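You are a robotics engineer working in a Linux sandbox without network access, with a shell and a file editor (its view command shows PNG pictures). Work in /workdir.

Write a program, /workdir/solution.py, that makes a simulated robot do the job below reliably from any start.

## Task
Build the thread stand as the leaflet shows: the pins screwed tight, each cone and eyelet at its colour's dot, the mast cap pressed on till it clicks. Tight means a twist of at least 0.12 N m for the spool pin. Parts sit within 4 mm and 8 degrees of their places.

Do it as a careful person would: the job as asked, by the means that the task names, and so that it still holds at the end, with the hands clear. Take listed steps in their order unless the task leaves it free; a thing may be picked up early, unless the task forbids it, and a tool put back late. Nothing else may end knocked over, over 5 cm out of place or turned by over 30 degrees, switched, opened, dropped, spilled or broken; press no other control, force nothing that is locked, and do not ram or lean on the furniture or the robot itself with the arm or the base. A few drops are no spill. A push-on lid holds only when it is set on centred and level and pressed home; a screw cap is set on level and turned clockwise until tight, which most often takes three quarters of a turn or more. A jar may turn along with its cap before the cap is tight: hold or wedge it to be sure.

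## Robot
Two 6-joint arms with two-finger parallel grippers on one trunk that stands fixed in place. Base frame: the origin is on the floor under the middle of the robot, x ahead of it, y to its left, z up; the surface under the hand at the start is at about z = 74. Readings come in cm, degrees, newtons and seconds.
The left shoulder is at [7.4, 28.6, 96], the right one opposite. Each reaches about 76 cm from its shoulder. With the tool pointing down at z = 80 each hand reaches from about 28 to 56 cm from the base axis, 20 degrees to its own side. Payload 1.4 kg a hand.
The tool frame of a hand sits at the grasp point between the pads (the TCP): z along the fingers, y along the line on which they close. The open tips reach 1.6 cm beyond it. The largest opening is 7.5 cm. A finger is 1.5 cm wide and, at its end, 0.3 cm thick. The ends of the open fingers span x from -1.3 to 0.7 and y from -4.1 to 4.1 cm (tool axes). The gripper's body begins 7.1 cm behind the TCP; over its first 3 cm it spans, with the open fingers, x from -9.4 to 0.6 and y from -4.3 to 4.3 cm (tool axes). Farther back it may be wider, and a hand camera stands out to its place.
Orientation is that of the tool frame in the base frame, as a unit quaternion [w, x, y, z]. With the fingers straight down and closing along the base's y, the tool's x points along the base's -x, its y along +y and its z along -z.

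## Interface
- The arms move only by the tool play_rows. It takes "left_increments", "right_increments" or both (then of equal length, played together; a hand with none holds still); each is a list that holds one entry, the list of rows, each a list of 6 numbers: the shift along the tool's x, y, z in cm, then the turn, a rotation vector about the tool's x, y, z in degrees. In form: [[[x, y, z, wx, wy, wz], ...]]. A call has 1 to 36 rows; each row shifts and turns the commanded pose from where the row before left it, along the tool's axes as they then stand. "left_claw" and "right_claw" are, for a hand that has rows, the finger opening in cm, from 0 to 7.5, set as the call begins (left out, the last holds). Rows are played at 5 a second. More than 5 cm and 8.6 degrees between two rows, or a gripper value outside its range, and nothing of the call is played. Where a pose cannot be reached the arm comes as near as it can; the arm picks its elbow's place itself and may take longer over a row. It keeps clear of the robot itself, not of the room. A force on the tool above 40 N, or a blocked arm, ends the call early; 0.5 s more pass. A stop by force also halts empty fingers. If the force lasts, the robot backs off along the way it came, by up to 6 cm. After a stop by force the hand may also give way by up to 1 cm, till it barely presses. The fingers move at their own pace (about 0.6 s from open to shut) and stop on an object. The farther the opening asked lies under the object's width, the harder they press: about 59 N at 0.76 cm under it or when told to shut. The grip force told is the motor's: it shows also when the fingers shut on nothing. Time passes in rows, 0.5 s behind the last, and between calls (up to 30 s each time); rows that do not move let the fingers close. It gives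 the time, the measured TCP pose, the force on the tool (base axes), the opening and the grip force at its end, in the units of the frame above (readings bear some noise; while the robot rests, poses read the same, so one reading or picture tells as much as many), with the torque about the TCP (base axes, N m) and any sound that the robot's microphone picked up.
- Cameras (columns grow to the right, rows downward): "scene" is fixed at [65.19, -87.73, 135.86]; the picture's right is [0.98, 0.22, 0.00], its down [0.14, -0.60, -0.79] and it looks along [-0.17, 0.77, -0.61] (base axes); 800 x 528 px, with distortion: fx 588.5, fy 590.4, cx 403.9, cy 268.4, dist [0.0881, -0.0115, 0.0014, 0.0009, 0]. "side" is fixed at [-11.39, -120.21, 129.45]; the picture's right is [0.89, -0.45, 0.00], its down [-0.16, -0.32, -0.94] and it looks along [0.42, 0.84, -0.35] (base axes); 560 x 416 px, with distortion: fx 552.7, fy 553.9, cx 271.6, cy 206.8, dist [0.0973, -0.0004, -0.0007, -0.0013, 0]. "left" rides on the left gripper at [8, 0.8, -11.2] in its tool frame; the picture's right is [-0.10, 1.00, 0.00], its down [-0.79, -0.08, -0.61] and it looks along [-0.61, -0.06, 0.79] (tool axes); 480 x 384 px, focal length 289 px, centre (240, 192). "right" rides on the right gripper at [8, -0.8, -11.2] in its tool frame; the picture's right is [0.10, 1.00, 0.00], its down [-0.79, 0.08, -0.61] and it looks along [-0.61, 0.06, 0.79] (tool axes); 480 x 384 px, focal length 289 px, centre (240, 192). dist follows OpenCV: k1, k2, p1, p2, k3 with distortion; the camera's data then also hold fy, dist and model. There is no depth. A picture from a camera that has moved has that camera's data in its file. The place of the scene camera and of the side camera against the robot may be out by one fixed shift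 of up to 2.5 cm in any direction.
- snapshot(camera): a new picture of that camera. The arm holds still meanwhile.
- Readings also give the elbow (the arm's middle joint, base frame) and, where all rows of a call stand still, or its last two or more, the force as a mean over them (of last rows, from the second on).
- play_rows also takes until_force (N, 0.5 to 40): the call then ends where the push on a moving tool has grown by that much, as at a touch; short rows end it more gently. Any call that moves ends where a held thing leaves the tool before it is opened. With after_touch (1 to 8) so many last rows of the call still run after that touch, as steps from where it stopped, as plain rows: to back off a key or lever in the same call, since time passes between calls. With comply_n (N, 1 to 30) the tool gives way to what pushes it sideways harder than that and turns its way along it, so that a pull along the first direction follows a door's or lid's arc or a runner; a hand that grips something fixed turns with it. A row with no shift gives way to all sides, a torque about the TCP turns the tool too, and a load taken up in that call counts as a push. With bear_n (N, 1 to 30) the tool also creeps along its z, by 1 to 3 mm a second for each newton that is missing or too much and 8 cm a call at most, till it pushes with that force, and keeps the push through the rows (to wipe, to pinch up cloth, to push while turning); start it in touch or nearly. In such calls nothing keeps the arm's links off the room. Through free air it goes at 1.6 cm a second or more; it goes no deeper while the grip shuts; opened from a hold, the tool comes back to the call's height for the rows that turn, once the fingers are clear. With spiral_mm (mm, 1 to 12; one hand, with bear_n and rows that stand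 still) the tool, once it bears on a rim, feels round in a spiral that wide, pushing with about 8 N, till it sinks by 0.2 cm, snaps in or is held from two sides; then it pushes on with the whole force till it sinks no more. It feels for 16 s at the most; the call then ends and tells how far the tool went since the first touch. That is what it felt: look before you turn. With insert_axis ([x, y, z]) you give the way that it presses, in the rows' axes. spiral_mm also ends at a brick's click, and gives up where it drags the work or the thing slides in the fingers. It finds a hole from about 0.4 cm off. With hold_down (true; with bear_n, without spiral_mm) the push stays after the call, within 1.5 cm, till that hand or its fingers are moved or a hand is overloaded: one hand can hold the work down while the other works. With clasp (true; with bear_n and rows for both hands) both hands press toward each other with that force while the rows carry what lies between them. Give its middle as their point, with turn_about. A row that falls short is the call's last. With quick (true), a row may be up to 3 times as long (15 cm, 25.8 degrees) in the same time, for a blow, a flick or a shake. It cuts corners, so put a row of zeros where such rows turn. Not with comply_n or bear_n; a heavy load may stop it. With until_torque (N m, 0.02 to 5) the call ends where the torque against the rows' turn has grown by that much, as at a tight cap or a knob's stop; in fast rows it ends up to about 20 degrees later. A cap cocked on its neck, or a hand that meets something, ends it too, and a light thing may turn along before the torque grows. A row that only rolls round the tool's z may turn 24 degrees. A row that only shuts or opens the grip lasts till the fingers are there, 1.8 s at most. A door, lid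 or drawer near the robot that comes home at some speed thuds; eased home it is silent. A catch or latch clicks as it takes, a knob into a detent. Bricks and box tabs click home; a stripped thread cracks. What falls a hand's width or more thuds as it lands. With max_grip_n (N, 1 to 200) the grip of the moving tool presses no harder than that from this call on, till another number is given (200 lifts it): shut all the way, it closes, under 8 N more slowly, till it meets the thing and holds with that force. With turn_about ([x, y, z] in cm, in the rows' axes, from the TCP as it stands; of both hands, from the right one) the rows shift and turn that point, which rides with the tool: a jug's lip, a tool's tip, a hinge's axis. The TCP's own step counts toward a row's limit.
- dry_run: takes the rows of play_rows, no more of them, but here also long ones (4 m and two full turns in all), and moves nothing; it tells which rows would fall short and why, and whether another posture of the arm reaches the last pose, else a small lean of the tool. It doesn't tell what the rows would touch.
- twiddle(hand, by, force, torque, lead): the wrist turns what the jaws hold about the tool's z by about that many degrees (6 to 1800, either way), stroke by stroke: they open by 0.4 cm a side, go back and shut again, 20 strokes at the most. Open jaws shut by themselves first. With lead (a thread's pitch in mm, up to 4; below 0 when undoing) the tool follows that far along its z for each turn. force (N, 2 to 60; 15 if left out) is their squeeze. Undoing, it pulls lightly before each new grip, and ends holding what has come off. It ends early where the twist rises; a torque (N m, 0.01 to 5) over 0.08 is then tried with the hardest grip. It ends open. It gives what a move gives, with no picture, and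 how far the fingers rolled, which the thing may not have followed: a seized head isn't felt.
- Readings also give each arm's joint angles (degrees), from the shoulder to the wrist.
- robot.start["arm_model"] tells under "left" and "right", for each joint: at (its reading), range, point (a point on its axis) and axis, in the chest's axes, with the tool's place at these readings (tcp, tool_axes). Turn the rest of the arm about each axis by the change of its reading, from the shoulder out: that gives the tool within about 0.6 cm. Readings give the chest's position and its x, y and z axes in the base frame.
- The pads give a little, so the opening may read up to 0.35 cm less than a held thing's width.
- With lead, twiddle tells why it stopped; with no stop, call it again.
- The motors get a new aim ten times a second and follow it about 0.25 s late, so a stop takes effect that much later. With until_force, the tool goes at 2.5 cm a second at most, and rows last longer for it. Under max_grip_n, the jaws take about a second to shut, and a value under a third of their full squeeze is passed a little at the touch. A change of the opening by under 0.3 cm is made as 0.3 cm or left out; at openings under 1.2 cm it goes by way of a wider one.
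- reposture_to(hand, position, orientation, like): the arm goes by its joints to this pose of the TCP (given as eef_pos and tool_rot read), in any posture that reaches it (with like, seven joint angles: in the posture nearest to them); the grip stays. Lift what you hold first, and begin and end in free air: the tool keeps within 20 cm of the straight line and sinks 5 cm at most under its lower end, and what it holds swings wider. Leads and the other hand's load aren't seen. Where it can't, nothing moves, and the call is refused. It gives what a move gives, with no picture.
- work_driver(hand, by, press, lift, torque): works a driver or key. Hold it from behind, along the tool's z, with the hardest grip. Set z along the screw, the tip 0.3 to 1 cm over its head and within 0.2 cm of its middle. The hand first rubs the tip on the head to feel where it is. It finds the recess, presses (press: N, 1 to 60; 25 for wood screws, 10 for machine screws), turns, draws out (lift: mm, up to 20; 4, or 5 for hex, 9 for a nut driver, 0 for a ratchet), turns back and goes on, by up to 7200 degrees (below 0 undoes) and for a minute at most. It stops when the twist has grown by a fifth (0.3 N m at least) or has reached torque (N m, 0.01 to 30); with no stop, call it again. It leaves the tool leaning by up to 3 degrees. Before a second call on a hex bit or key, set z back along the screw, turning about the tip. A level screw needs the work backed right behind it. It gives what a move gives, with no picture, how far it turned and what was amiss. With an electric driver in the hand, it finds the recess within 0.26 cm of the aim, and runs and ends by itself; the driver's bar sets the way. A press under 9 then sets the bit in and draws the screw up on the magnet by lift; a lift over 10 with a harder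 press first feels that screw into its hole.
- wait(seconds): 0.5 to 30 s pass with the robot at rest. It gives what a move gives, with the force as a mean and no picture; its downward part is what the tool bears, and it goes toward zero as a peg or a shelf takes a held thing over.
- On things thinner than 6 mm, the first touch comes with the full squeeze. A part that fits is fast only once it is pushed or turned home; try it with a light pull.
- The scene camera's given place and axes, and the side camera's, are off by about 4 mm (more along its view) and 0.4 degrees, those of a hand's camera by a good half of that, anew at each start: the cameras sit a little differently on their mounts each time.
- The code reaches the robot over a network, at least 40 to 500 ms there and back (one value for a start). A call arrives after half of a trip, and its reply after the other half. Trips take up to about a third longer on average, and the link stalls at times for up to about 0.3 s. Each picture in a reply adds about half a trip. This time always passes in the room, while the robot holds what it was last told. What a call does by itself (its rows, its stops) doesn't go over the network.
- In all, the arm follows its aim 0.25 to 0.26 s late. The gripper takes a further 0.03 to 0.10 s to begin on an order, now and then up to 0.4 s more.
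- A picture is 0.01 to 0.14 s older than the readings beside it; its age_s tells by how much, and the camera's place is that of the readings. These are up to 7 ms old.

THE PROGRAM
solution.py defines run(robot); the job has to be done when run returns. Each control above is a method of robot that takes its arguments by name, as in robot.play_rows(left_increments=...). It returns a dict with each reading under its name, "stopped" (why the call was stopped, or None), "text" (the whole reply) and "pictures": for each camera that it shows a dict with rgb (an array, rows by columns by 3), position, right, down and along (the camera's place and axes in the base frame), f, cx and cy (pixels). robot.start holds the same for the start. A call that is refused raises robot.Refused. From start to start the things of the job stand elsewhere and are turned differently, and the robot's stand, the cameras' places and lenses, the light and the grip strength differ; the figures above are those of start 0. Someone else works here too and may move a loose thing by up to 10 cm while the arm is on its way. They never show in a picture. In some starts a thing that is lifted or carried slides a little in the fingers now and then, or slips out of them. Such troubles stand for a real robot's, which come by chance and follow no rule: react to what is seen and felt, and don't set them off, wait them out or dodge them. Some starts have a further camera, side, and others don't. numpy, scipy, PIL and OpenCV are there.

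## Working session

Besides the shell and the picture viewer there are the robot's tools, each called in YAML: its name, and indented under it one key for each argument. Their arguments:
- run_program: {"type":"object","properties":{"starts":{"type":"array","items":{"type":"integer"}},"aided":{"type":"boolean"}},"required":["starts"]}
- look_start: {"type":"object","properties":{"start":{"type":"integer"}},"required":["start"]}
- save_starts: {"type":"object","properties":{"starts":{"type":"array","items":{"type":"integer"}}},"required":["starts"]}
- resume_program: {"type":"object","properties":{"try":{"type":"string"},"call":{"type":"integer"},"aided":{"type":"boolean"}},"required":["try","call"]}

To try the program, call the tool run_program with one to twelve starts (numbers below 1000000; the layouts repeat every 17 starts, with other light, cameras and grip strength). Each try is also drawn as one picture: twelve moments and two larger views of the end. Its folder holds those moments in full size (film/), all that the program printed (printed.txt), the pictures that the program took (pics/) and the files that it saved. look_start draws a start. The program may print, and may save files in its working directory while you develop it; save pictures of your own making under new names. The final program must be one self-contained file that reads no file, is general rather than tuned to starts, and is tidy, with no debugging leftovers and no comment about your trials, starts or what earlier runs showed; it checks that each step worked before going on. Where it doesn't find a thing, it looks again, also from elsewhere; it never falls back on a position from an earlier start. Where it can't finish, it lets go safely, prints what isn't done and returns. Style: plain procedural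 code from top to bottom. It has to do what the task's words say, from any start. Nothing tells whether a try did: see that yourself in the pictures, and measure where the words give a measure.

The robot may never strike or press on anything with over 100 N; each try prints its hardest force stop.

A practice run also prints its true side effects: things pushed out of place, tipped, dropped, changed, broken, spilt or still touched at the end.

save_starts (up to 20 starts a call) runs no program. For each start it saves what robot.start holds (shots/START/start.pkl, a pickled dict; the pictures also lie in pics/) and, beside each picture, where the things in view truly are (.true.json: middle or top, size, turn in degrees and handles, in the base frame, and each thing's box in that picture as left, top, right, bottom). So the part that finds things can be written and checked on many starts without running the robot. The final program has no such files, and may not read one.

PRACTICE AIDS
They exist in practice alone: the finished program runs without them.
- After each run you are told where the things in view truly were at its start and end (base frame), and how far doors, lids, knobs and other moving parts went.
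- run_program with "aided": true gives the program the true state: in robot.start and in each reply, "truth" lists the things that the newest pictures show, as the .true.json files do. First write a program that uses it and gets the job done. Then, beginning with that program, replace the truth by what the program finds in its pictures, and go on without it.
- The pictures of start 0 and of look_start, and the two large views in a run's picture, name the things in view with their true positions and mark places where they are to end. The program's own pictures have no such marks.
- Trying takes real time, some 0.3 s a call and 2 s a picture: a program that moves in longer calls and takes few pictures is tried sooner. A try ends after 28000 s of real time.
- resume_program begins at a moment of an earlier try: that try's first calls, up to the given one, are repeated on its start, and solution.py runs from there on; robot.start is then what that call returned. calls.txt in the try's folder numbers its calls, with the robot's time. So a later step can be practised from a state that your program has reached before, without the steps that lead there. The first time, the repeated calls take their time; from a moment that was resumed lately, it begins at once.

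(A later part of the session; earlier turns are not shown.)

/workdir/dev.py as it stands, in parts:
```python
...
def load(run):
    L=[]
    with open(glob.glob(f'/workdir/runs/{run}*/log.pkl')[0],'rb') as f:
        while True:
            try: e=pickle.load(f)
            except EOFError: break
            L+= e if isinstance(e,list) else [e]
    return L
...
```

```bash
cd /workdir && ls . src runs && cat mk.sh && cat src/a_kin.py src/b_move.py
```

```text
.:
__pycache__
dev.py
mk.sh
mont.py
old
pics
runs
shots
showlog.py
solution.py
src
start0
v

runs:
002_start0
003_start0
004_start0
004_start16
004_start4
004_start7
005_start0
006_start0
006_start15

src:
a_kin.py
b_move.py
c_vis.py
d_cal.py
t4.py
x_dev.py
#!/bin/bash
cat /workdir/src/[a-w]_*.py /workdir/src/x_dev.py "$@" > /workdir/solution.py; python3 -m py_compile /workdir/solution.py
import cv2
import numpy as np
from scipy.optimize import least_squares
from scipy.spatial.transform import Rotation

# Lengths are in cm, angles in degrees, poses are 4 x 4 matrices in the base frame.
X, Y, Z = np.eye(3)
SIDE = {'left': 1, 'right': -1}
TABLE = 74.0
CLEAR = 91.5                    # height of the TCP at which it passes over all loose parts
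state = {}                      # the robot, its last reply, its calibration and the parts' places


# ---------------------------------------------------------------- poses

def rot(axis, degrees):
    return cv2.Rodrigues(np.radians(degrees) * np.asarray(axis, float))[0]


def pose(p=(0, 0, 0), R=None):
    T = np.eye(4)
    T[:3, 3] = p
    if R is not None:
        T[:3, :3] = R
    return T


def inv(T):
    return pose(-T[:3, :3].T @ T[:3, 3], T[:3, :3].T)


def apply(T, points):
    return np.asarray(points, float) @ T[:3, :3].T + T[:3, 3]


def twist(x):
    return pose(x[:3], rot(x[3:6], 1))


def untwist(T):
    return np.r_[T[:3, 3], Rotation.from_matrix(T[:3, :3]).as_rotvec(degrees=True)]


def shifted(T, shift):
    return pose(shift) @ T


def upright(x, y, yaw=0.0, z=TABLE):
    return pose((x, y, z), rot(Z, yaw))


def heading(v):
    return np.degrees(np.arctan2(v[1], v[0]))


def wrap(degrees):
    return (degrees + 180) % 360 - 180


def norm(v):
    return np.linalg.norm(v, axis=-1)


def tool(p, toward, tilt=0.0):
    """Fingers down, leaning by tilt toward the heading that the hand camera faces."""
    return pose(p, rot(Z, toward) @ rot(Y, 180 - tilt))


# ---------------------------------------------------------------- the arms

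WRIST_TO_TCP = np.array([4.4, 0, 16.64])
# The readings' errors: six joint offsets, shift and lean of the arm's foot, sag and play of
# the wrist, and the camera's shift and turn on its mount.
ERROR_MEAN = np.r_[0, .5, 0, 0, 0, 0, 0, 0, -.1, 0, -1.3, .2, .15, .18, np.zeros(6)]
ERROR_SPREAD = np.r_[.6, .5, .5, 3, 2, 2, .25, .25, .2, .3, .5, .2, .15, .05, [.17] * 3, [.2] * 3]


def shoulder(hand):
    return np.array([6, 30 * SIDE[hand], 96.0])


def arm_points(hand, q):
    """The tool's pose, and the places of elbow, wrist pitch joint and wrist."""
    R = rot(Z, q[0])
    elbow = shoulder(hand) + 2 * R[:, 0] + 26.4 * (R @ rot(Y, q[1]))[:, 2]
    bend = elbow + R @ rot(Y, q[1] + q[2]) @ [-6, 0, 24.5]
    R = R @ rot(Y, q[1] + q[2] + q[3])
    wrist = bend + 7.39 * R[:, 2]
    R = R @ rot(X, q[4]) @ rot(Z, q[5])
    return pose(wrist + R @ WRIST_TO_TCP, R), elbow, bend, wrist


def forward(hand, q):
    return arm_points(hand, q)[0]


def inverse(hand, T):
    """Joint angles for a pose, NaN where the arm is too short."""
    w = T[:3, 3] - T[:3, :3] @ WRIST_TO_TCP - shoulder(hand)
    R = rot(Z, -heading(w)) @ T[:3, :3]
    pitch = np.arctan2(-R[0, 2], -R[2, 2]) + np.pi
    r, h = np.hypot(w[0], w[1]) - 2 - 7.39 * np.sin(pitch), w[2] - 7.39 * np.cos(pitch)
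    upper, fore = 26.4, np.hypot(6, 24.5)
    c = (r * r + h * h - upper ** 2 - fore ** 2) / (2 * upper * fore)
    if abs(c) > 1:
        return np.full(6, np.nan)
    q1 = np.arctan2(r, h) - np.arctan2(fore * np.sqrt(1 - c * c), upper + fore * c)
    q2 = np.arccos(c) + np.arctan2(6, 24.5)
    return np.degrees([np.arctan2(w[1], w[0]), q1, q2, pitch - q1 - q2,
                       -np.arcsin(np.clip(R[1, 2], -1, 1)), np.arctan2(R[1, 0], R[1, 1])])


def margin(q):
    """Degrees left to the nearest joint stop."""
    room = np.minimum(q - [-120, -60, 20, -88, -88, -118], [120, 118, 172, 88, 88, 118] - q)
    return -99.0 if np.isnan(room).any() else room.min()


def joint_errors(q, e):
    pitch, lean = np.radians([q[1] + q[2] + q[3], q[4]])
    on_pitch = np.sin(pitch) * (1.0 + 0.52 * np.cos(lean))
    on_lean = np.sin(lean) * np.cos(pitch) * 0.52
    return e[:6] + [0, 0, 0, e[11] * on_pitch + e[12] * np.tanh(on_pitch / .1),
                    e[13] * np.tanh(on_lean / .1), 0]


def arm_foot(hand, e):
    """The foot's error. The readings are right about the TCP in the middle of the arm's range."""
    q = np.array([0, 25, 95, 60, 0, 0.0])
    lean = pose(shoulder(hand)) @ twist(np.r_[0, 0, 0, e[9:11], 0]) @ pose(-shoulder(hand))
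    return shifted(lean, e[6:9] + (forward(hand, q) - lean @ forward(hand, q + e[:6]))[:3, 3])


def true_tool(hand, q, e=None):
    e = state['error'][hand] if e is None else e
    return arm_foot(hand, e) @ forward(hand, q + joint_errors(q, e))


def true_camera(hand, q, e=None):
    e = state['error'][hand] if e is None else e
    return true_tool(hand, q, e) @ state['mount'][hand] @ twist(e[14:])


def joints_for(hand, T):
    """The joint readings at which the tool truly stands at T."""
    q = inverse(hand, inv(state['foot'][hand]) @ T)
    e = state['error'][hand]
    return q - joint_errors(q - e[:6], e)


def set_error(hand, e):
    state['error'][hand] = e
    state['foot'][hand] = arm_foot(hand, e)


def read_pose(hand):
    w, x, y, z = state['reply'][hand + '_tool_rot']
    return pose(state['reply'][hand + '_eef_pos'], Rotation.from_quat([x, y, z, w]).as_matrix())


def joints(hand):
    return inverse(hand, read_pose(hand))


def here(hand):
    return true_tool(hand, joints(hand))


def width(hand):
    return state['reply'][hand + '_width']


def bearing(hand, p):
    return heading(p[:2] - shoulder(hand)[:2])


# ---------------------------------------------------------------- moving

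def command(name, **arguments):
    state['reply'] = getattr(state['robot'], name)(**arguments)
    return state['reply']


def rows_through(hand, path):
    poses = [read_pose(hand)] + [forward(hand, q) for q in path]
    return [untwist(inv(A) @ B).tolist() for A, B in zip(poses, poses[1:])]


def play(hand, rows, claw=None, **options):
    if claw is not None:
        options[hand + '_claw'] = float(np.clip(claw, 0, 7.5))
    for i in range(0, len(rows), 36):
        reply = command('play_rows', **{hand + '_increments': [rows[i:i + 36]]}, **options)
        if reply['stopped']:
            break
    return reply


def line(hand, A, B, step=3.0):
    d = untwist(inv(A) @ B)
    n = int(max(1, np.ceil(norm(d[:3]) / step), np.ceil(norm(d[3:]) / 6)))
    return [joints_for(hand, A @ twist(d * k / n)) for k in range(1, n + 1)]


def swing(hand, qa, qb, step=4.0):
    """A path that is straight in the joints."""
    for n in range(1, 200):
        path = [qa + (qb - qa) * k / n for k in range(n + 1)]
        poses = [forward(hand, q) for q in path]
        rows = np.array([untwist(inv(A) @ B) for A, B in zip(poses, poses[1:])])
        if norm(rows[:, :3]).max() < step and norm(rows[:, 3:]).max() < 8:
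            break
    return path[1:]


def straight(hand, T, step=3.0, **options):
    return play(hand, rows_through(hand, line(hand, here(hand), T, step)), **options)


def go(hand, T, **options):
    return play(hand, rows_through(hand, swing(hand, joints(hand), joints_for(hand, T))), **options)


def settle(hand, T, within=0.05):
    for _ in range(3):
        off = untwist(inv(here(hand)) @ T)
        if norm(off[:3]) < within and norm(off[3:]) < 0.5:
            break
        straight(hand, T)


def grip(hand, opening, **options):
    play(hand, [[0] * 6] * 2, claw=opening, **options)
    return width(hand)
```

```bash
cd /workdir && cat src/c_vis.py src/d_cal.py src/x_dev.py src/t4.py
```

```text
# ---------------------------------------------------------------- shapes

def prism(lo, hi, edges='outline'):
    """A convex solid between two rings. edges: which of its edges to look for in pictures."""
    lo, hi = np.array(lo, float), np.array(hi, float)
    n = np.cross(np.roll(lo, -1, 0) - lo, hi - lo)
    n /= norm(n)[:, None]
    planes = np.r_[np.c_[n, -(n * lo).sum(1)], [[0, 0, -1, lo[0, 2]], [0, 0, 1, -hi[0, 2]]]]
    return dict(lo=lo, hi=hi, planes=planes, edges=edges, flat=hi[0, 2] - lo[0, 2] < .01)


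def solid(z0, z1, r0, r1=None, a=0.0, b=0.0, at=(0.0, 0.0), edges='outline'):
    """A cylinder or cone, drawn out by a along x and b along y; a flat mark if z0 == z1."""
    t = (np.arange(40) + .5) * np.pi / 20
    u = np.c_[np.cos(t), np.sin(t)]
    core = at + np.sign(u) * [a, b]
    return prism(np.c_[core + r0 * u, np.full(40, z0)],
                 np.c_[core + (r1 or r0) * u, np.full(40, max(z1, z0 + 1e-3))], edges)


def rectangle(x0, x1, y0, y1, z):
    y0, y1 = sorted((y0, y1))
    return [[x1, y0, z], [x1, y1, z], [x0, y1, z], [x0, y0, z]]


def gripper(opening):
    shape = [prism(rectangle(-9.4, .7, -4.4, 4.4, -10), rectangle(-9.4, .7, -4.4, 4.4, -6.1), None)]
    for s in (1, -1):
        rings = [rectangle(back, .63, s * (opening / 2 + inner), s * (opening / 2 + outer), z)
                 for back, inner, outer, z in ((-9.4, .1, 2.4, -6.1), (-6.3, .1, 2.3, -4.9),
                                               (-3.1, -.03, .76, -1.5), (-.46, -.03, .23, 1.4))]
        shape += [prism(*rings[:2], None), prism(*rings[1:3], None), prism(*rings[2:], 'top')]
    return shape


COLOURS = ('yellow', 'green', 'red', 'blue')
STUDS = np.array([[x, -.8, 1.6] for x in (-12, -4, 4, 12)])
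SOCKET = np.array([0, 4.4, 4.4])
BASE = ([solid(.39, 1.6, 2, a=14.4, b=4.13),
         solid(1.6, 4.4, 1.16, a=.48, at=SOCKET[:2], edges='top'),
         solid(4.41, 4.41, .78, a=.48, at=SOCKET[:2])]
        + [solid(1.61, 1.61, .8, at=(x, -5)) for x in STUDS[:, 0]]
        + [solid(1.6, 2.42, .27, at=p[:2]) for p in STUDS])


def hidden(points, eye, planes, slack=0.03):
    """Which of the points a convex solid hides from the eye."""
    d0 = points @ planes[:, :3].T + planes[:, 3] + slack
    d1 = planes[:, :3] @ eye + planes[:, 3] + slack
    with np.errstate(all='ignore'):
        t = d0 / (d0 - d1)
    enter = np.where(d0 > 0, np.where(d1 > 0, 9, t), 0).max(1)
    leave = np.where((d0 <= 0) & (d1 > 0), t, 1).min(1)
    return enter < leave


def contour(shape, eye, gap):
    """Points along the outlines that the eye sees, their tangents and their solids' numbers."""
    starts, ends, owners = [], [], []
    for k, s in enumerate(shape):
        facing = s['planes'][:, :3] @ eye + s['planes'][:, 3] > 0
        side, lo, hi = facing[:-2], s['lo'], s['hi']
        if s['flat']:
            edges = [(hi, np.roll(hi, -1, 0), np.full(len(hi), facing[-1]))]
        else:
            edges = [(lo, hi, side != np.roll(side, 1)),
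                     (hi, np.roll(hi, -1, 0), side != facing[-1]),
                     (lo, np.roll(lo, -1, 0), side != facing[-2])]
            edges = {'outline': edges, 'top': edges[:2], 'foot': edges[::2], 'sides': edges[:1],
                     None: []}[s['edges']]
        for a, b, used in edges:
            starts.append(a[used])
            ends.append(b[used])
            owners.append(np.full(used.sum(), k))
    starts, ends, owners = map(np.concatenate, (starts, ends, owners))
    length = norm(ends - starts)
    reached = np.cumsum(length)
    at = np.arange(gap / 2, length.sum(), gap)
    i = np.searchsorted(reached, at)
    tangents = (ends - starts)[i] / length[i, None]
    points = ends[i] - tangents * (reached[i] - at)[:, None]
    seen = np.ones(len(points), bool)
    for s in shape:
        if not s['flat']:
            seen[seen] = ~hidden(points[seen], eye, s['planes'])
    return points[seen], tangents[seen], owners[i][seen]


# ---------------------------------------------------------------- pictures

def camera_pose(picture):
    R = np.c_[picture['right'], picture['down'], picture['along']]
    return pose(picture['position'], Rotation.from_matrix(R).as_matrix())


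def pixel(view, points):
    """Pixels of points given in the camera's frame."""
    return points[..., :2] / np.maximum(points[..., 2:], .5) * view['f'] + view['centre']


def silhouette(view, shape, C, grow=0):
    """The pixels that a shape covers. C is its pose in the camera's frame."""
    mask = np.zeros(view['rgb'].shape[:2], np.uint8)
    for s in shape:
        points = apply(C, np.r_[s['lo'], s['hi']])
        if points[:, 2].max() > 1:
            hull = cv2.convexHull(np.round(pixel(view, points) * 8).astype(np.int32))
            cv2.fillConvexPoly(mask, hull, 1, shift=3)
    return cv2.dilate(mask, np.ones((2 * grow + 1,) * 2)) > 0


def tool_in_camera(hand):
    return inv(state['mount'][hand] @ twist(state['error'][hand][14:]))


def make_view(hand, picture, opening):
    smooth = cv2.GaussianBlur(picture['rgb'].astype(np.float32), (0, 0), .7)
    grey = smooth.mean(2, keepdims=True)
    view = dict(hand=hand, rgb=picture['rgb'], f=picture['f'], opening=opening,
                centre=np.array([picture['cx'], picture['cy']]) - .5,
                channels=np.concatenate([grey, 1.3 * (smooth - grey)], 2),
                q=inverse(hand, camera_pose(picture) @ inv(state['mount'][hand])))
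    view['eye'] = true_camera(hand, view['q'])
    view['mask'] = silhouette(view, gripper(opening), tool_in_camera(hand), 3)
    view['mask'][300:] = True
    return view


def look(hand):
    picture = state['robot'].snapshot(camera=hand)['pictures'][hand]
    return make_view(hand, picture, width(hand))


def marks(view, shape, C, gap=3.0):
    """Outline points of a shape that are in sight: points, pixels, normals, solids' numbers."""
    eye = inv(C)[:3, 3]
    points, tangents, owners = contour(shape, eye, gap * max(.8 * norm(eye), 8) / view['f'])
    uv = pixel(view, apply(C, points))
    along = pixel(view, apply(C, points + .01 * tangents)) - uv
    normals = along[:, ::-1] * [1, -1] / (norm(along)[:, None] + 1e-9)
    h, w = view['mask'].shape
    ok = (apply(C, points)[:, 2] > 2) & (uv > 3).all(1) & (uv < [w - 4, h - 4]).all(1)
    ok[ok] = ~view['mask'][uv[ok, 1].astype(int), uv[ok, 0].astype(int)]
    return points[ok], uv[ok], normals[ok], owners[ok]


def find_edges(view, uv, normals, reach):
    """How far along its normal the best edge lies from each pixel, and its contrast."""
    s = np.arange(-reach - 1, reach + 1.01, .5)
    profile = 0
    for aside in (-1, 0, 1):
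        at = (uv + aside * normals[:, ::-1] * [1, -1])[:, None] + s[:, None] * normals[:, None]
        profile = profile + cv2.remap(view['channels'], at.astype(np.float32), None,
                                      cv2.INTER_LINEAR, borderMode=cv2.BORDER_REPLICATE) / 3
    step = norm(profile[:, 2:] - profile[:, :-2]) / (profile[..., 0].mean(1)[:, None] + 25)
    before, middle, after, s = step[:, :-2], step[:, 1:-1], step[:, 2:], s[2:-2]
    score = np.sqrt(middle) * (middle >= np.maximum(before, after)) * np.exp(-.5 * (s / reach) ** 2)
    best = np.arange(len(uv)), score.argmax(1)
    a, b, c = before[best], middle[best], after[best]
    return s[best[1]] + np.clip(.25 * (a - c) / (a - 2 * b + c - 1e-9), -.25, .25), b * (score[best] > 0)


def edge_directions(view):
    """Each pixel's edge direction as a vector of the doubled angle, shorter where it is faint."""
    if 'directions' not in view:
        f = view['channels']
        gx, gy = (cv2.Sobel(f, cv2.CV_32F, *d) / 8 / (f[..., :1] + 25) for d in ((1, 0), (0, 1)))
        xx, yy, xy = (gx * gx).sum(2), (gy * gy).sum(2), (gx * gy).sum(2)
        d = np.dstack([xx - yy, 2 * xy]) / (xx + yy + .03 ** 2)[..., None]
        d[view['mask']] = 0
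        view['directions'] = cv2.GaussianBlur(d, (0, 0), 1.2)
    return view['directions']


def best_shift(view, uv, normals, reach):
    """The shift in the picture that lays an outline best on the edges."""
    d = np.pad(edge_directions(view), ((reach, reach), (reach, reach), (0, 0)))
    score = np.zeros((2 * reach + 1,) * 2, np.float32)
    for (u, v), (a, b) in zip(np.round(uv).astype(int), normals):
        score += d[v:v + 2 * reach + 1, u:u + 2 * reach + 1] @ np.float32([a * a - b * b, 2 * a * b])
    row, column = np.unravel_index(score.argmax(), score.shape)
    return np.array([column - reach, row - reach])


def adjust(matches, x, spread, scale):
    """Robust least squares on (view, place, points, goal pixels, normals, weights)."""
    def misses(y):
        return np.concatenate([((pixel(view, apply(place(y), points)) - goal) * normals).sum(1)
                               for view, place, points, goal, normals, _ in matches])
    weights = np.concatenate([m[5] for m in matches])
    for _ in range(3):
        r = misses(x)
        J = np.array([(misses(x + h) - r) / 1e-3 for h in np.eye(len(x)) * 1e-3]).T
        w = .1 * weights / (1 + (r / scale) ** 2) ** 2 / scale ** 2
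        information = J.T @ (J * w[:, None]) + np.diag(spread ** -2.0)
        x = x - np.linalg.solve(information, J.T @ (w * r) + x / spread ** 2)
    return x, information, misses(x), weights


def fit(sights, spread, search=0, reaches=(6, 4, 2.5, 1.5)):
    """Finds the numbers x that lay shapes on the edges in pictures.

    sights holds (view, shape, place), where place(x) is the shape's pose in the camera's frame.
    Returns x, the share of the outlines that lies on edges, and the information about x.
    """
    spread = np.array(spread, float)
    x = np.zeros(len(spread))
    for reach in ([None] if search else []) + list(reaches):
        matches = []
        for view, shape, place in sights:
            points, uv, normals, _ = marks(view, shape, place(x))
            if len(points) < 8:
                continue
            if reach is None:
                goal = uv + best_shift(view, uv, normals, search)
                matches += [(view, place, points, goal, np.tile(e, (len(uv), 1)), np.full(len(uv), 1e4))
                            for e in np.eye(2)]
            else:
                off, contrast = find_edges(view, uv, normals, reach)
                matches.append((view, place, points, uv + off[:, None] * normals, normals,
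                                np.clip((contrast - .015) / .08, 0, 1)))
        if not matches:
            return x, 0.0, np.diag(spread ** -2.0)
        x, information, r, weights = adjust(matches, x, spread, .6 * reach if reach else 100)
    return x, np.mean((abs(r) < .7) * np.minimum(3 * weights, 1)), information


# ---------------------------------------------------------------- calibration

def aim(hand, target, distance, toward, tilt, off_axis=22):
    """A pose from which the hand camera sees the target in the clear part of its picture."""
    R = tool((0, 0, 0), toward, tilt)[:3, :3]
    sight = state['mount'][hand][:3, 3] + distance * rot(Y, -off_axis)[:, 2]
    return pose(target - R @ sight, R)


def measure_fingers(hand):
    """Measures where the open fingers lie in the camera's frame."""
    view = look(hand)
    view['mask'][:] = False
    view['mask'][200:] = True
    C = tool_in_camera(hand)
    x, match, information = fit([(view, gripper(view['opening']), lambda x: twist(x) @ C)],
                                [1] * 6, search=8, reaches=(4, 3, 2, 1.5))
    return twist(x) @ C, match, information


def measure_base(view, base, spread):
    """The base's pose in the camera's frame, with the match and the information."""
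    best = None
    for turn, depth in ((0, 0), (3, 0), (-3, 0), (0, 1.2), (0, -1.2), (6, 0), (-6, 0)):
        C = twist([0, 0, depth, 0, 0, turn]) @ inv(true_camera(view['hand'], view['q'])) @ base
        x, match, information = fit([(view, BASE, lambda x: twist(x) @ C)],
                                    np.repeat([.4 * spread, spread], 3), search=int(12 * spread),
                                    reaches=(10, 10, 7, 7, 5, 3, 2, 1.5)[4 * (spread < 1.5):])
        if best is None or match > best[1]:
            best = twist(x) @ C, match, information
        if match > .85 or spread < 1.5:
            break
    return best


def bundle(fingers, sightings, base):
    """Both arms' errors and the base's place that best explain all the measurements."""
    def weigh(measured, expected):
        C, _, information = measured
        spread = np.linalg.inv(information) + np.diag([.03] * 3 + [.06] * 3) ** 2
        return np.linalg.solve(np.linalg.cholesky(spread), untwist(C @ inv(expected)))

    def errors(x):
        lift = x[43] * np.eye(20)[8]
        return {hand: ERROR_MEAN + ERROR_SPREAD * x[20 * i:20 * i + 20] + lift
                for i, hand in enumerate(SIDE)}

    def misses(x):
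        e, place = errors(x), base @ upright(*x[40:43], 0)
        r = [weigh(m, inv(state['mount'][hand] @ twist(e[hand][14:]))) for hand, m in fingers]
        r += [weigh(m, inv(true_camera(v['hand'], v['q'], e[v['hand']])) @ place) for v, m in sightings]
        return np.concatenate(r + [x[:40], x[40:] / [3, 3, 10, .5]])

    start = np.concatenate([(state['error'][hand] - ERROR_MEAN) / ERROR_SPREAD for hand in SIDE])
    result = least_squares(misses, np.r_[start, 0, 0, 0, 0], loss='soft_l1', f_scale=2.5, ftol=1e-4)
    for hand, e in errors(result.x).items():
        set_error(hand, e)
    return base @ upright(*result.x[40:43], 0)


def calibration_poses(hand, base, count=7):
    """Postures that differ widely and show the whole base."""
    target = apply(base, [0, 0, 1.6])
    ends = apply(base, [[x, y, 1.6] for x in (-9, 9) for y in (-5, 5)])
    options = []
    for toward in range(-120, 121, 10):
        for tilt in range(-30, 51, 10):
            for distance in (26, 32, 38, 44):
                T = aim(hand, target, distance, toward, tilt, 22 if tilt < 15 else 18)
                q = joints_for(hand, T)
                lowest = apply(T, [[0, 0, 2], [-9.4, 0, -4.7], [10, 0, -11]])[:, 2].min()
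                seen = apply(inv(T @ state['mount'][hand]), ends)
                seen = seen[:, :2] / seen[:, 2:]
                if (margin(q) > 6 and lowest > CLEAR - 3 and 20 < T[0, 3] < 58 and T[2, 3] < 106
                        and T[1, 3] * SIDE[hand] > -18 and abs(seen[:, 0]).max() < .85
                        and seen[:, 1].min() > -.72):
                    options.append(q)
    options = np.array(options)
    weight = np.array([1, 1, 1, 1.5, 1.5, .7])
    chosen = [options[norm(options[:, 4:]).argmin()]]
    while len(chosen) < count:
        chosen.append(options[np.min([norm((options - q) * weight) for q in chosen], 0).argmax()])
    return chosen[:1] + sorted(chosen[1:], key=lambda q: q[5])


def park(hand):
    go(hand, tool((27, 40 * SIDE[hand], 99), 10 * SIDE[hand], 8))


def calibrate(base):
    fingers, views = [], []
    for hand in SIDE:
        park(hand)
    for hand in SIDE:
        fingers.append((hand, measure_fingers(hand)))
        grip(hand, 0)
    base = bundle(fingers, [], base)
    for hand in SIDE:
        for k, q in enumerate(calibration_poses(hand, base)):
            play(hand, rows_through(hand, swing(hand, joints(hand), q)))
            view = look(hand)
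            views.append((view, measure_base(view, base, 4 if k < 3 else 2)))
            base = bundle(fingers, [s for s in views if s[1][1] > .7], base)
        park(hand)
    views = [(view, max(m, measure_base(view, base, 1), key=lambda m: m[1])) for view, m in views]
    print('match', np.round([m[1] for _, m in fingers + views], 2))
    return bundle(fingers, [s for s in views if s[1][1] > .7], base)


def begin(robot):
    state.update(robot=robot, reply=robot.start, mount={}, error={}, foot={})
    for hand in SIDE:
        state['mount'][hand] = inv(read_pose(hand)) @ camera_pose(robot.start['pictures'][hand])
        set_error(hand, ERROR_MEAN)

import pickle, time, os
np.set_printoptions(precision=2,suppress=True,linewidth=170)
LOG=[]; TAG=['']
_command=command
def command(name,**kw):
    r=_command(name,**kw)
    if 'truth' in r: state['truth']=r['truth']
    for k in r:
        if 'out of reach' in k or 'short' in k: print('  !!',k,r[k])
    if r['stopped'] or r.get('sound'): print('  stopped:',r['stopped'],'sound',r.get('sound'))
    return r
def look(hand,tag=None):
    r=state['robot'].snapshot(camera=hand); p=r['pictures'][hand]
    if 'truth' in r: state['truth']=r['truth']
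    e=dict(cam=hand,tag=tag or TAG[0],pic=p,r={k:v for k,v in state['reply'].items() if k not in('text','pictures','truth')},truth=r.get('truth'),
           error={h:state['error'][h].copy() for h in SIDE},mount=state['mount'],base=state.get('base'))
    with open('log.pkl','ab') as f: pickle.dump(e,f)
    LOG.append(1)
    if hand in SIDE: return make_view(hand,p,width(hand))
def things(name,truth=None): return [t for t in (truth or state['truth']) if t['name']==name]
def brief(hand,r=None):
    r=r or state['reply']
    return f"true={here(hand)[:3,3]} "+' '.join(f"{k.replace(hand+'_','')}={v}" for k,v in r.items() if k not in('text','pictures','truth') and v is not None and not k.startswith(('chest','right' if hand=='left' else 'left')) and 'elbow' not in k and 'joint' not in k and 'tool_rot' not in k and 'eef' not in k)
def all_truth():
    robot=state['robot']; return robot.start['truth']
def save_state(name): pickle.dump({k:v for k,v in state.items() if k not in('robot','reply')},open(f'{name}.pkl','wb'))
def load_state(robot,path):
    state.update(pickle.load(open(path,'rb'))); state.update(robot=robot,reply=robot.start)
def run(robot):
    begin(robot); state['truth']=state['truth0']=robot.start['truth']
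    t=things('thread stand base')[0]; t0=time.process_time()
    base=state['base']=calibrate(upright(*t['centre'][:2],t['yaw']))
    print(t['centre'],t['yaw'],base[:2,3],heading(base[:,0]),time.process_time()-t0)
    for h in SIDE: print(h,state['error'][h])
    save_state('cal')
```

```bash
cd /workdir && cat dev.py showlog.py mont.py; cat shots/15/*.true.json 2>/dev/null | head -c 200; ls shots/15 shots/15/pics
```

```text
import sys,pickle,glob
for f in sorted(glob.glob('/workdir/src/[a-w]_*.py')): exec(compile(open(f).read(),f,'exec'))
np.set_printoptions(precision=2,suppress=True,linewidth=160)
from mont import mont
from scipy.spatial import cKDTree
def load(run):
    L=[]
    with open(glob.glob(f'/workdir/runs/{run}*/log.pkl')[0],'rb') as f:
        while True:
            try: e=pickle.load(f)
            except EOFError: break
            L+= e if isinstance(e,list) else [e]
    return L
def setup(e):
    state.update(reply=e['r'],mount=e['mount'],error={},foot={})
    for h in SIDE: set_error(h,e['error'][h])
def view_of(e,keep=False):
    if not keep: setup(e)
    return make_view(e['cam'],e['pic'],e['r'][e['cam']+'_width'])
def draw(view,items,s=3,crop=None,gamma=0.7,gap=4.):
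    im=(255*(view['rgb'][:,:,::-1]/255.)**gamma).astype(np.uint8); im=cv2.resize(im,None,fx=s,fy=s,interpolation=cv2.INTER_CUBIC)
    for k,(shape,C) in enumerate(items):
        P,uv,n,K=marks(view,shape,C,gap=gap)
        for u in uv: cv2.circle(im,tuple(np.round((u+.5)*s*16-8).astype(int)),int(5+3*s),[(255,0,255),(0,255,0),(255,255,0)][k%3],-1,cv2.LINE_AA,4)
    if crop: im=im[int(crop[1]*s):int(crop[3]*s),int(crop[0]*s):int(crop[2]*s)]
    return im
def around(view,C,p=(0,0,0),w=60,h=None):
    u=pixel(view,apply(C,p)); h=h or w; u=np.clip(u,[w,h],[480-w,384-h]); return (u[0]-w,u[1]-h,u[0]+w,u[1]+h)
def shapefit(fn,g0,views,reaches=(4,3,2,1.5),gs=0.3,ps=(1,1,1,3,3,3)):
    """views: list of (view,C). returns params and refined C's"""
    g0=np.array(g0,float); ng=len(g0); x=np.r_[g0,np.zeros(6*len(views))]
    F=(lambda g,p:fn(g,p)) if fn.__code__.co_argcount==2 else (lambda g,p:fn(g))
    for reach in reaches:
        E=[]
        for j,(pic,C) in enumerate(views):
            P,uv,n,K=marks(pic,F(x[:ng],pic),C@twist(x[ng+6*j:][:6]),gap=2.)
            d,st=find_edges(pic,uv,n,reach); ok=st>0.03; E.append(((uv+d[:,None]*n)[ok],n[ok],np.minimum(st[ok]/.12,1),K[ok]))
        def one(g,d,j):
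            pic,C=views[j]; p=dict(pic); p['mask']=np.zeros_like(pic['mask'])
            P,uv,n,K=marks(p,F(g,p),C@twist(d),gap=.7); e,ne,w,Ke=E[j]
            i=cKDTree(np.c_[uv,K*100]).query(np.c_[e,Ke*100])[1]; m=n[i]*np.sign((n[i]*ne).sum(1))[:,None]
            return ((e-uv[i])*m).sum(1)
        for it in range(3):
            H=np.diag(1/np.r_[np.ones(ng)*gs,np.tile(ps,len(views))]**2); b=-H@(x-np.r_[g0,np.zeros(6*len(views))]); rs=[]
            for j in range(len(views)):
                idx=np.r_[np.arange(ng),ng+6*j+np.arange(6)]; y=x[idx]; r=one(y[:ng],y[ng:],j); J=[]
                for k in range(len(y)):
                    h=.02 if k<ng+3 else .1; y2=y.copy(); y2[k]+=h; J.append(np.clip((one(y2[:ng],y2[ng:],j)-r)/h,-60,60))
                J=np.array(J).T; w=E[j][2]/(1+(r/(reach/4))**2)
                H[np.ix_(idx,idx)]+=J.T@(J*w[:,None]); b[idx]-=J.T@(w*r); rs.append(np.median(abs(r)))
            x=x+np.linalg.solve(H,b)
    print('g',x[:ng],'med res',np.array(rs))
    return x[:ng],[C@twist(x[ng+6*j:][:6]) for j,(p,C) in enumerate(views)]
from dev import *
def show(run,idx=None,cols=3,scale=1.3,out='/workdir/v/a.png',crop=None):
    L=load(run); idx=range(len(L)) if idx is None else [i for i in idx if i<len(L)]
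    ims=[(255*(L[i]['pic']['rgb'][:,:,::-1]/255.)**.8).astype(np.uint8) for i in idx]
    if crop: ims=[i[crop[1]:crop[3],crop[0]:crop[2]] if i.shape[1]==480 else cv2.resize(i,(crop[2]-crop[0],crop[3]-crop[1])) for i in ims]
    mont(ims,out,cols,scale,[f"{i} {L[i]['tag']}" for i in idx])
if __name__=='__main__':
    a=sys.argv
    show(a[1],eval(a[2]) if len(a)>2 else None,int(a[3]) if len(a)>3 else 3,float(a[4]) if len(a)>4 else 1.3,crop=eval(a[5]) if len(a)>5 else None)
import sys, cv2, numpy as np
def mont(files, out, cols=3, scale=1.0, labels=None):
    ims=[cv2.imread(f) if isinstance(f,str) else f for f in files]
    ims=[cv2.resize(i,None,fx=scale,fy=scale,interpolation=cv2.INTER_AREA if scale<1 else cv2.INTER_CUBIC) for i in ims]
    h=max(i.shape[0] for i in ims); w=max(i.shape[1] for i in ims)
    rows=(len(ims)+cols-1)//cols
    M=np.zeros((rows*h,cols*w,3),np.uint8)
    for k,i in enumerate(ims):
        r,c=divmod(k,cols); M[r*h:r*h+i.shape[0],c*w:c*w+i.shape[1]]=i
        t=labels[k] if labels else (files[k][-28:] if isinstance(files[k],str) else str(k))
        cv2.putText(M,str(t),(c*w+4,r*h+14),cv2.FONT_HERSHEY_SIMPLEX,0.45,(0,255,255),1)
    cv2.imwrite(out,M)
if __name__=='__main__':
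    mont(sys.argv[4:],sys.argv[1],int(sys.argv[2]),float(sys.argv[3]))
shots/15:
pics
start.pkl

shots/15/pics:
000_left.json
000_left.png
000_left.true.json
000_right.json
000_right.png
000_right.true.json
000_scene.json
000_scene.png
000_scene.true.json
000_side.json
000_side.png
000_side.true.json
```

```bash
cd /workdir && python3 -c "
import json,pickle
t=json.load(open('shots/15/pics/000_scene.true.json'))
print(t if not isinstance(t,list) else t[:2])
for s in range(17):
    S={}
    for cam in ('scene','side','left','right'):
        try: t=json.load(open(f'shots/{s}/pics/000_{cam}.true.json'))
        except: continue
        if isinstance(t,dict): t=t.get('things',t)
        for x in t: S[(x['name'],tuple(x.get('centre',x.get('top',[]))))]=x
    print(s,[(k[1],v.get('tilt'),v.get('yaw')) for k,v in S.items() if 'pin' in k[0]])
"

```

```text
{'time_s': 0.0, 'things': [{'name': 'thread stand base', 'centre': [47.2, 0.0, 76.2], 'size': [33.0, 12.4, 4.4], 'yaw': -91.0, 'tilt': 0, 'foot_top_z': [74.0, 78.4], 'box': [368, 197, 501, 327]}, {'name': 'cone holder', 'centre': [61.5, -10.2, 76.2], 'size': [5.4, 5.4, 4.4], 'yaw': -152.0, 'tilt': 0, 'foot_top_z': [74.0, 78.4], 'box': [463, 308, 494, 342]}, {'name': 'thread cone', 'centre': [57.4, -45.2, 79.5], 'size': [5.5, 5.5, 11.0], 'yaw': 27.0, 'tilt': 0, 'foot_top_z': [74.0, 85.0], 'box': [321, 448, 362, 507]}, {'name': 'cone holder', 'centre': [28.7, 16.1, 76.2], 'size': [5.4, 5.4, 4.4], 'yaw': 18.0, 'tilt': 0, 'foot_top_z': [74.0, 78.4], 'box': [391, 161, 415, 189]}, {'name': 'thread cone', 'centre': [45.6, -37.9, 79.5], 'size': [5.5, 5.5, 11.0], 'yaw': -11.0, 'tilt': 0, 'foot_top_z': [74.0, 85.0], 'box': [289, 365, 329, 421]}, {'name': 'cone holder', 'centre': [42.3, 48.1, 76.2], 'size': [5.4, 5.4, 4.4], 'yaw': 10.0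, 'tilt': 0, 'foot_top_z': [74.0, 78.4], 'box': [507, 108, 530, 134]}, {'name': 'thread cone', 'centre': [72.4, -28.5, 79.5], 'size': [5.5, 5.5, 11.0], 'yaw': 56.0, 'tilt': 0, 'foot_top_z': [74.0, 85.0], 'box': [469, 405, 511, 463]}, {'name': 'cone holder', 'centre': [54.6, 32.9, 76.2], 'size': [5.4, 5.4, 4.4], 'yaw': 2.0, 'tilt': 0, 'foot_top_z': [74.0, 78.4], 'box': [527, 160, 552, 188]}, {'name': 'thread cone', 'centre': [41.5, -23.0, 79.5], 'size': [5.5, 5.5, 11.0], 'yaw': 24.0, 'tilt': 0, 'foot_top_z': [74.0, 85.0], 'box': [329, 285, 361, 339]}, {'name': 'mast tube', 'centre': [33.2, -34.0, 81.0], 'size': [2.4, 1.4, 12.5], 'yaw': -119.0, 'tilt': 0, 'foot_top_z': [74.8, 87.3], 'box': [246, 304, 275, 350]}, {'name': 'mast extension', 'centre': [30.2, -39.6, 81.1], 'size': [2.4, 1.4, 12.6], 'yaw': -119.0, 'tilt': 0, 'foot_top_z': [74.8, 87.4], 'box': [207, 324, 237, 365]}, {'name': 'thread guide', 'centre': [31.7, -1.7, 74.7], 'size': [26.0, 2.6, 1.4], 'yaw': -63.0, 'tilt': 0, 'foot_top_z': [74.0, 75.4], 'box': [354, 189, 381, 283]}, {'name': 'spool pin', 'centre': [49.5, 21.3, 74.7], 'size': [2.1, 2.1, 8.0], 'yaw': 157.0, 'tilt': 97, 'foot_top_z': [73.2, 76.3], 'box': [483, 189, 513, 213]}, {'name': 'spool pin', 'centre': [38.9, 22.5, 74.7], 'size': [2.1, 2.1, 8.0], 'yaw': -146.0, 'tilt': 97, 'foot_top_z': [73.2, 76.3], 'box': [438, 171, 474, 182]}, {'name': 'spool pin', 'centre': [29.5, 22.9, 78.0], 'size': [2.1, 2.1, 8.0], 'yaw': -109.0, 'tilt': 0, 'foot_top_z': [74.0, 82.0], 'box': [417, 136, 426, 168]}, {'name': 'spool pin', 'centre': [37.4, 31.0, 74.7], 'size': [2.1, 2.1, 8.0], 'yaw': 50.0, 'tilt': 97, 'foot_top_z': [73.2, 76.3], 'box': [451, 151, 484, 162]}]}
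0 [((42.5, -7.6, 74.7), 97, 118.0), ((41.0, 14.3, 74.7), 97, 31.0), ((52.2, 12.7, 74.7), 97, 92.0), ((35.7, 22.8, 74.7), 97, -118.0)]
1 [((41.1, 4.2, 74.7), 97, -113.0), ((36.4, 9.5, 74.7), 97, -52.0), ((31.9, 15.4, 74.7), 97, -20.0), ((37.0, 29.3, 74.7), 97, 168.0)]
2 [((29.0, 10.4, 74.7), 97, -53.0), ((27.6, 20.8, 74.7), 97, -168.0), ((31.3, 32.2, 74.7), 97, -175.0), ((47.5, 43.0, 74.7), 97, -74.0)]
3 [((48.7, 11.8, 74.7), 97, 137.0), ((47.1, 20.1, 74.7), 97, 37.0), ((40.1, 21.3, 74.7), 97, -77.0), ((44.0, 33.1, 74.7), 97, -45.0)]
4 [((37.6, 19.1, 74.7), 97, -91.0), ((28.7, 22.0, 74.7), 98, -131.0), ((44.1, 29.3, 74.7), 97, 31.0), ((46.1, 43.6, 74.7), 97, -97.0)]
5 [((40.6, 14.8, 74.7), 97, 119.0), ((44.1, 26.2, 78.0), 0, -53.0), ((38.3, 24.2, 74.7), 97, 35.0), ((51.2, 43.7, 74.7), 97, 138.0)]
6 [((55.3, 18.2, 74.7), 97, -6.0), ((48.1, 25.1, 74.7), 97, -90.0), ((38.5, 20.5, 74.7), 97, -19.0), ((36.0, 29.9, 74.7), 97, -87.0)]
7 [((33.3, 5.7, 74.7), 97, -40.0), ((27.6, 14.5, 74.7), 97, 40.0), ((37.2, 13.6, 74.7), 97, 2.0), ((33.1, 35.1, 74.7), 97, 25.0)]
8 [((48.4, 4.2, 74.7), 97, -24.0), ((46.5, 18.6, 74.7), 97, -88.0), ((37.2, 17.1, 74.7), 97, -168.0), ((30.8, 29.9, 74.7), 97, -146.0)]
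9 [((42.1, -4.1, 74.7), 97, -88.0), ((44.7, 12.9, 74.7), 97, 89.0), ((33.6, 9.0, 74.7), 97, -132.0), ((52.8, 19.1, 74.7), 97, -173.0)]
10 [((36.6, -7.7, 74.7), 97, 35.0), ((32.2, 14.7, 74.7), 97, 148.0), ((30.3, 19.3, 74.7), 97, -147.0), ((33.9, 26.7, 74.7), 97, 15.0)]
11 [((35.9, -3.1, 74.7), 97, 161.0), ((43.9, 13.1, 74.7), 97, 54.0), ((32.5, 17.7, 74.7), 97, 100.0), ((29.3, 27.4, 74.7), 97, -174.0)]
12 [((38.9, 13.5, 74.7), 97, -107.0), ((32.5, 22.2, 74.7), 97, 65.0), ((50.9, 25.2, 74.7), 97, 132.0), ((28.9, 27.4, 74.7), 97, -85.0)]
13 [((35.3, 3.2, 74.7), 97, -175.0), ((36.4, 11.0, 74.7), 97, -174.0), ((40.4, 19.7, 74.7), 97, -136.0), ((55.8, 27.5, 74.7), 97, -77.0)]
14 [((41.3, 2.4, 74.7), 97, -35.0), ((29.1, 0.1, 74.7), 99, -159.0), ((29.8, 15.9, 74.7), 97, -66.0), ((54.4, 15.9, 74.7), 97, -68.0)]
15 [((49.5, 21.3, 74.7), 97, 157.0), ((38.9, 22.5, 74.7), 97, -146.0), ((29.5, 22.9, 78.0), 0, -109.0), ((37.4, 31.0, 74.7), 97, 50.0)]
16 [((28.5, -1.3, 74.7), 97, 68.0), ((31.7, 8.5, 74.7), 97, -41.0), ((39.1, 14.9, 74.7), 97, 53.0), ((28.5, 17.9, 74.7), 97, -23.0)]
```

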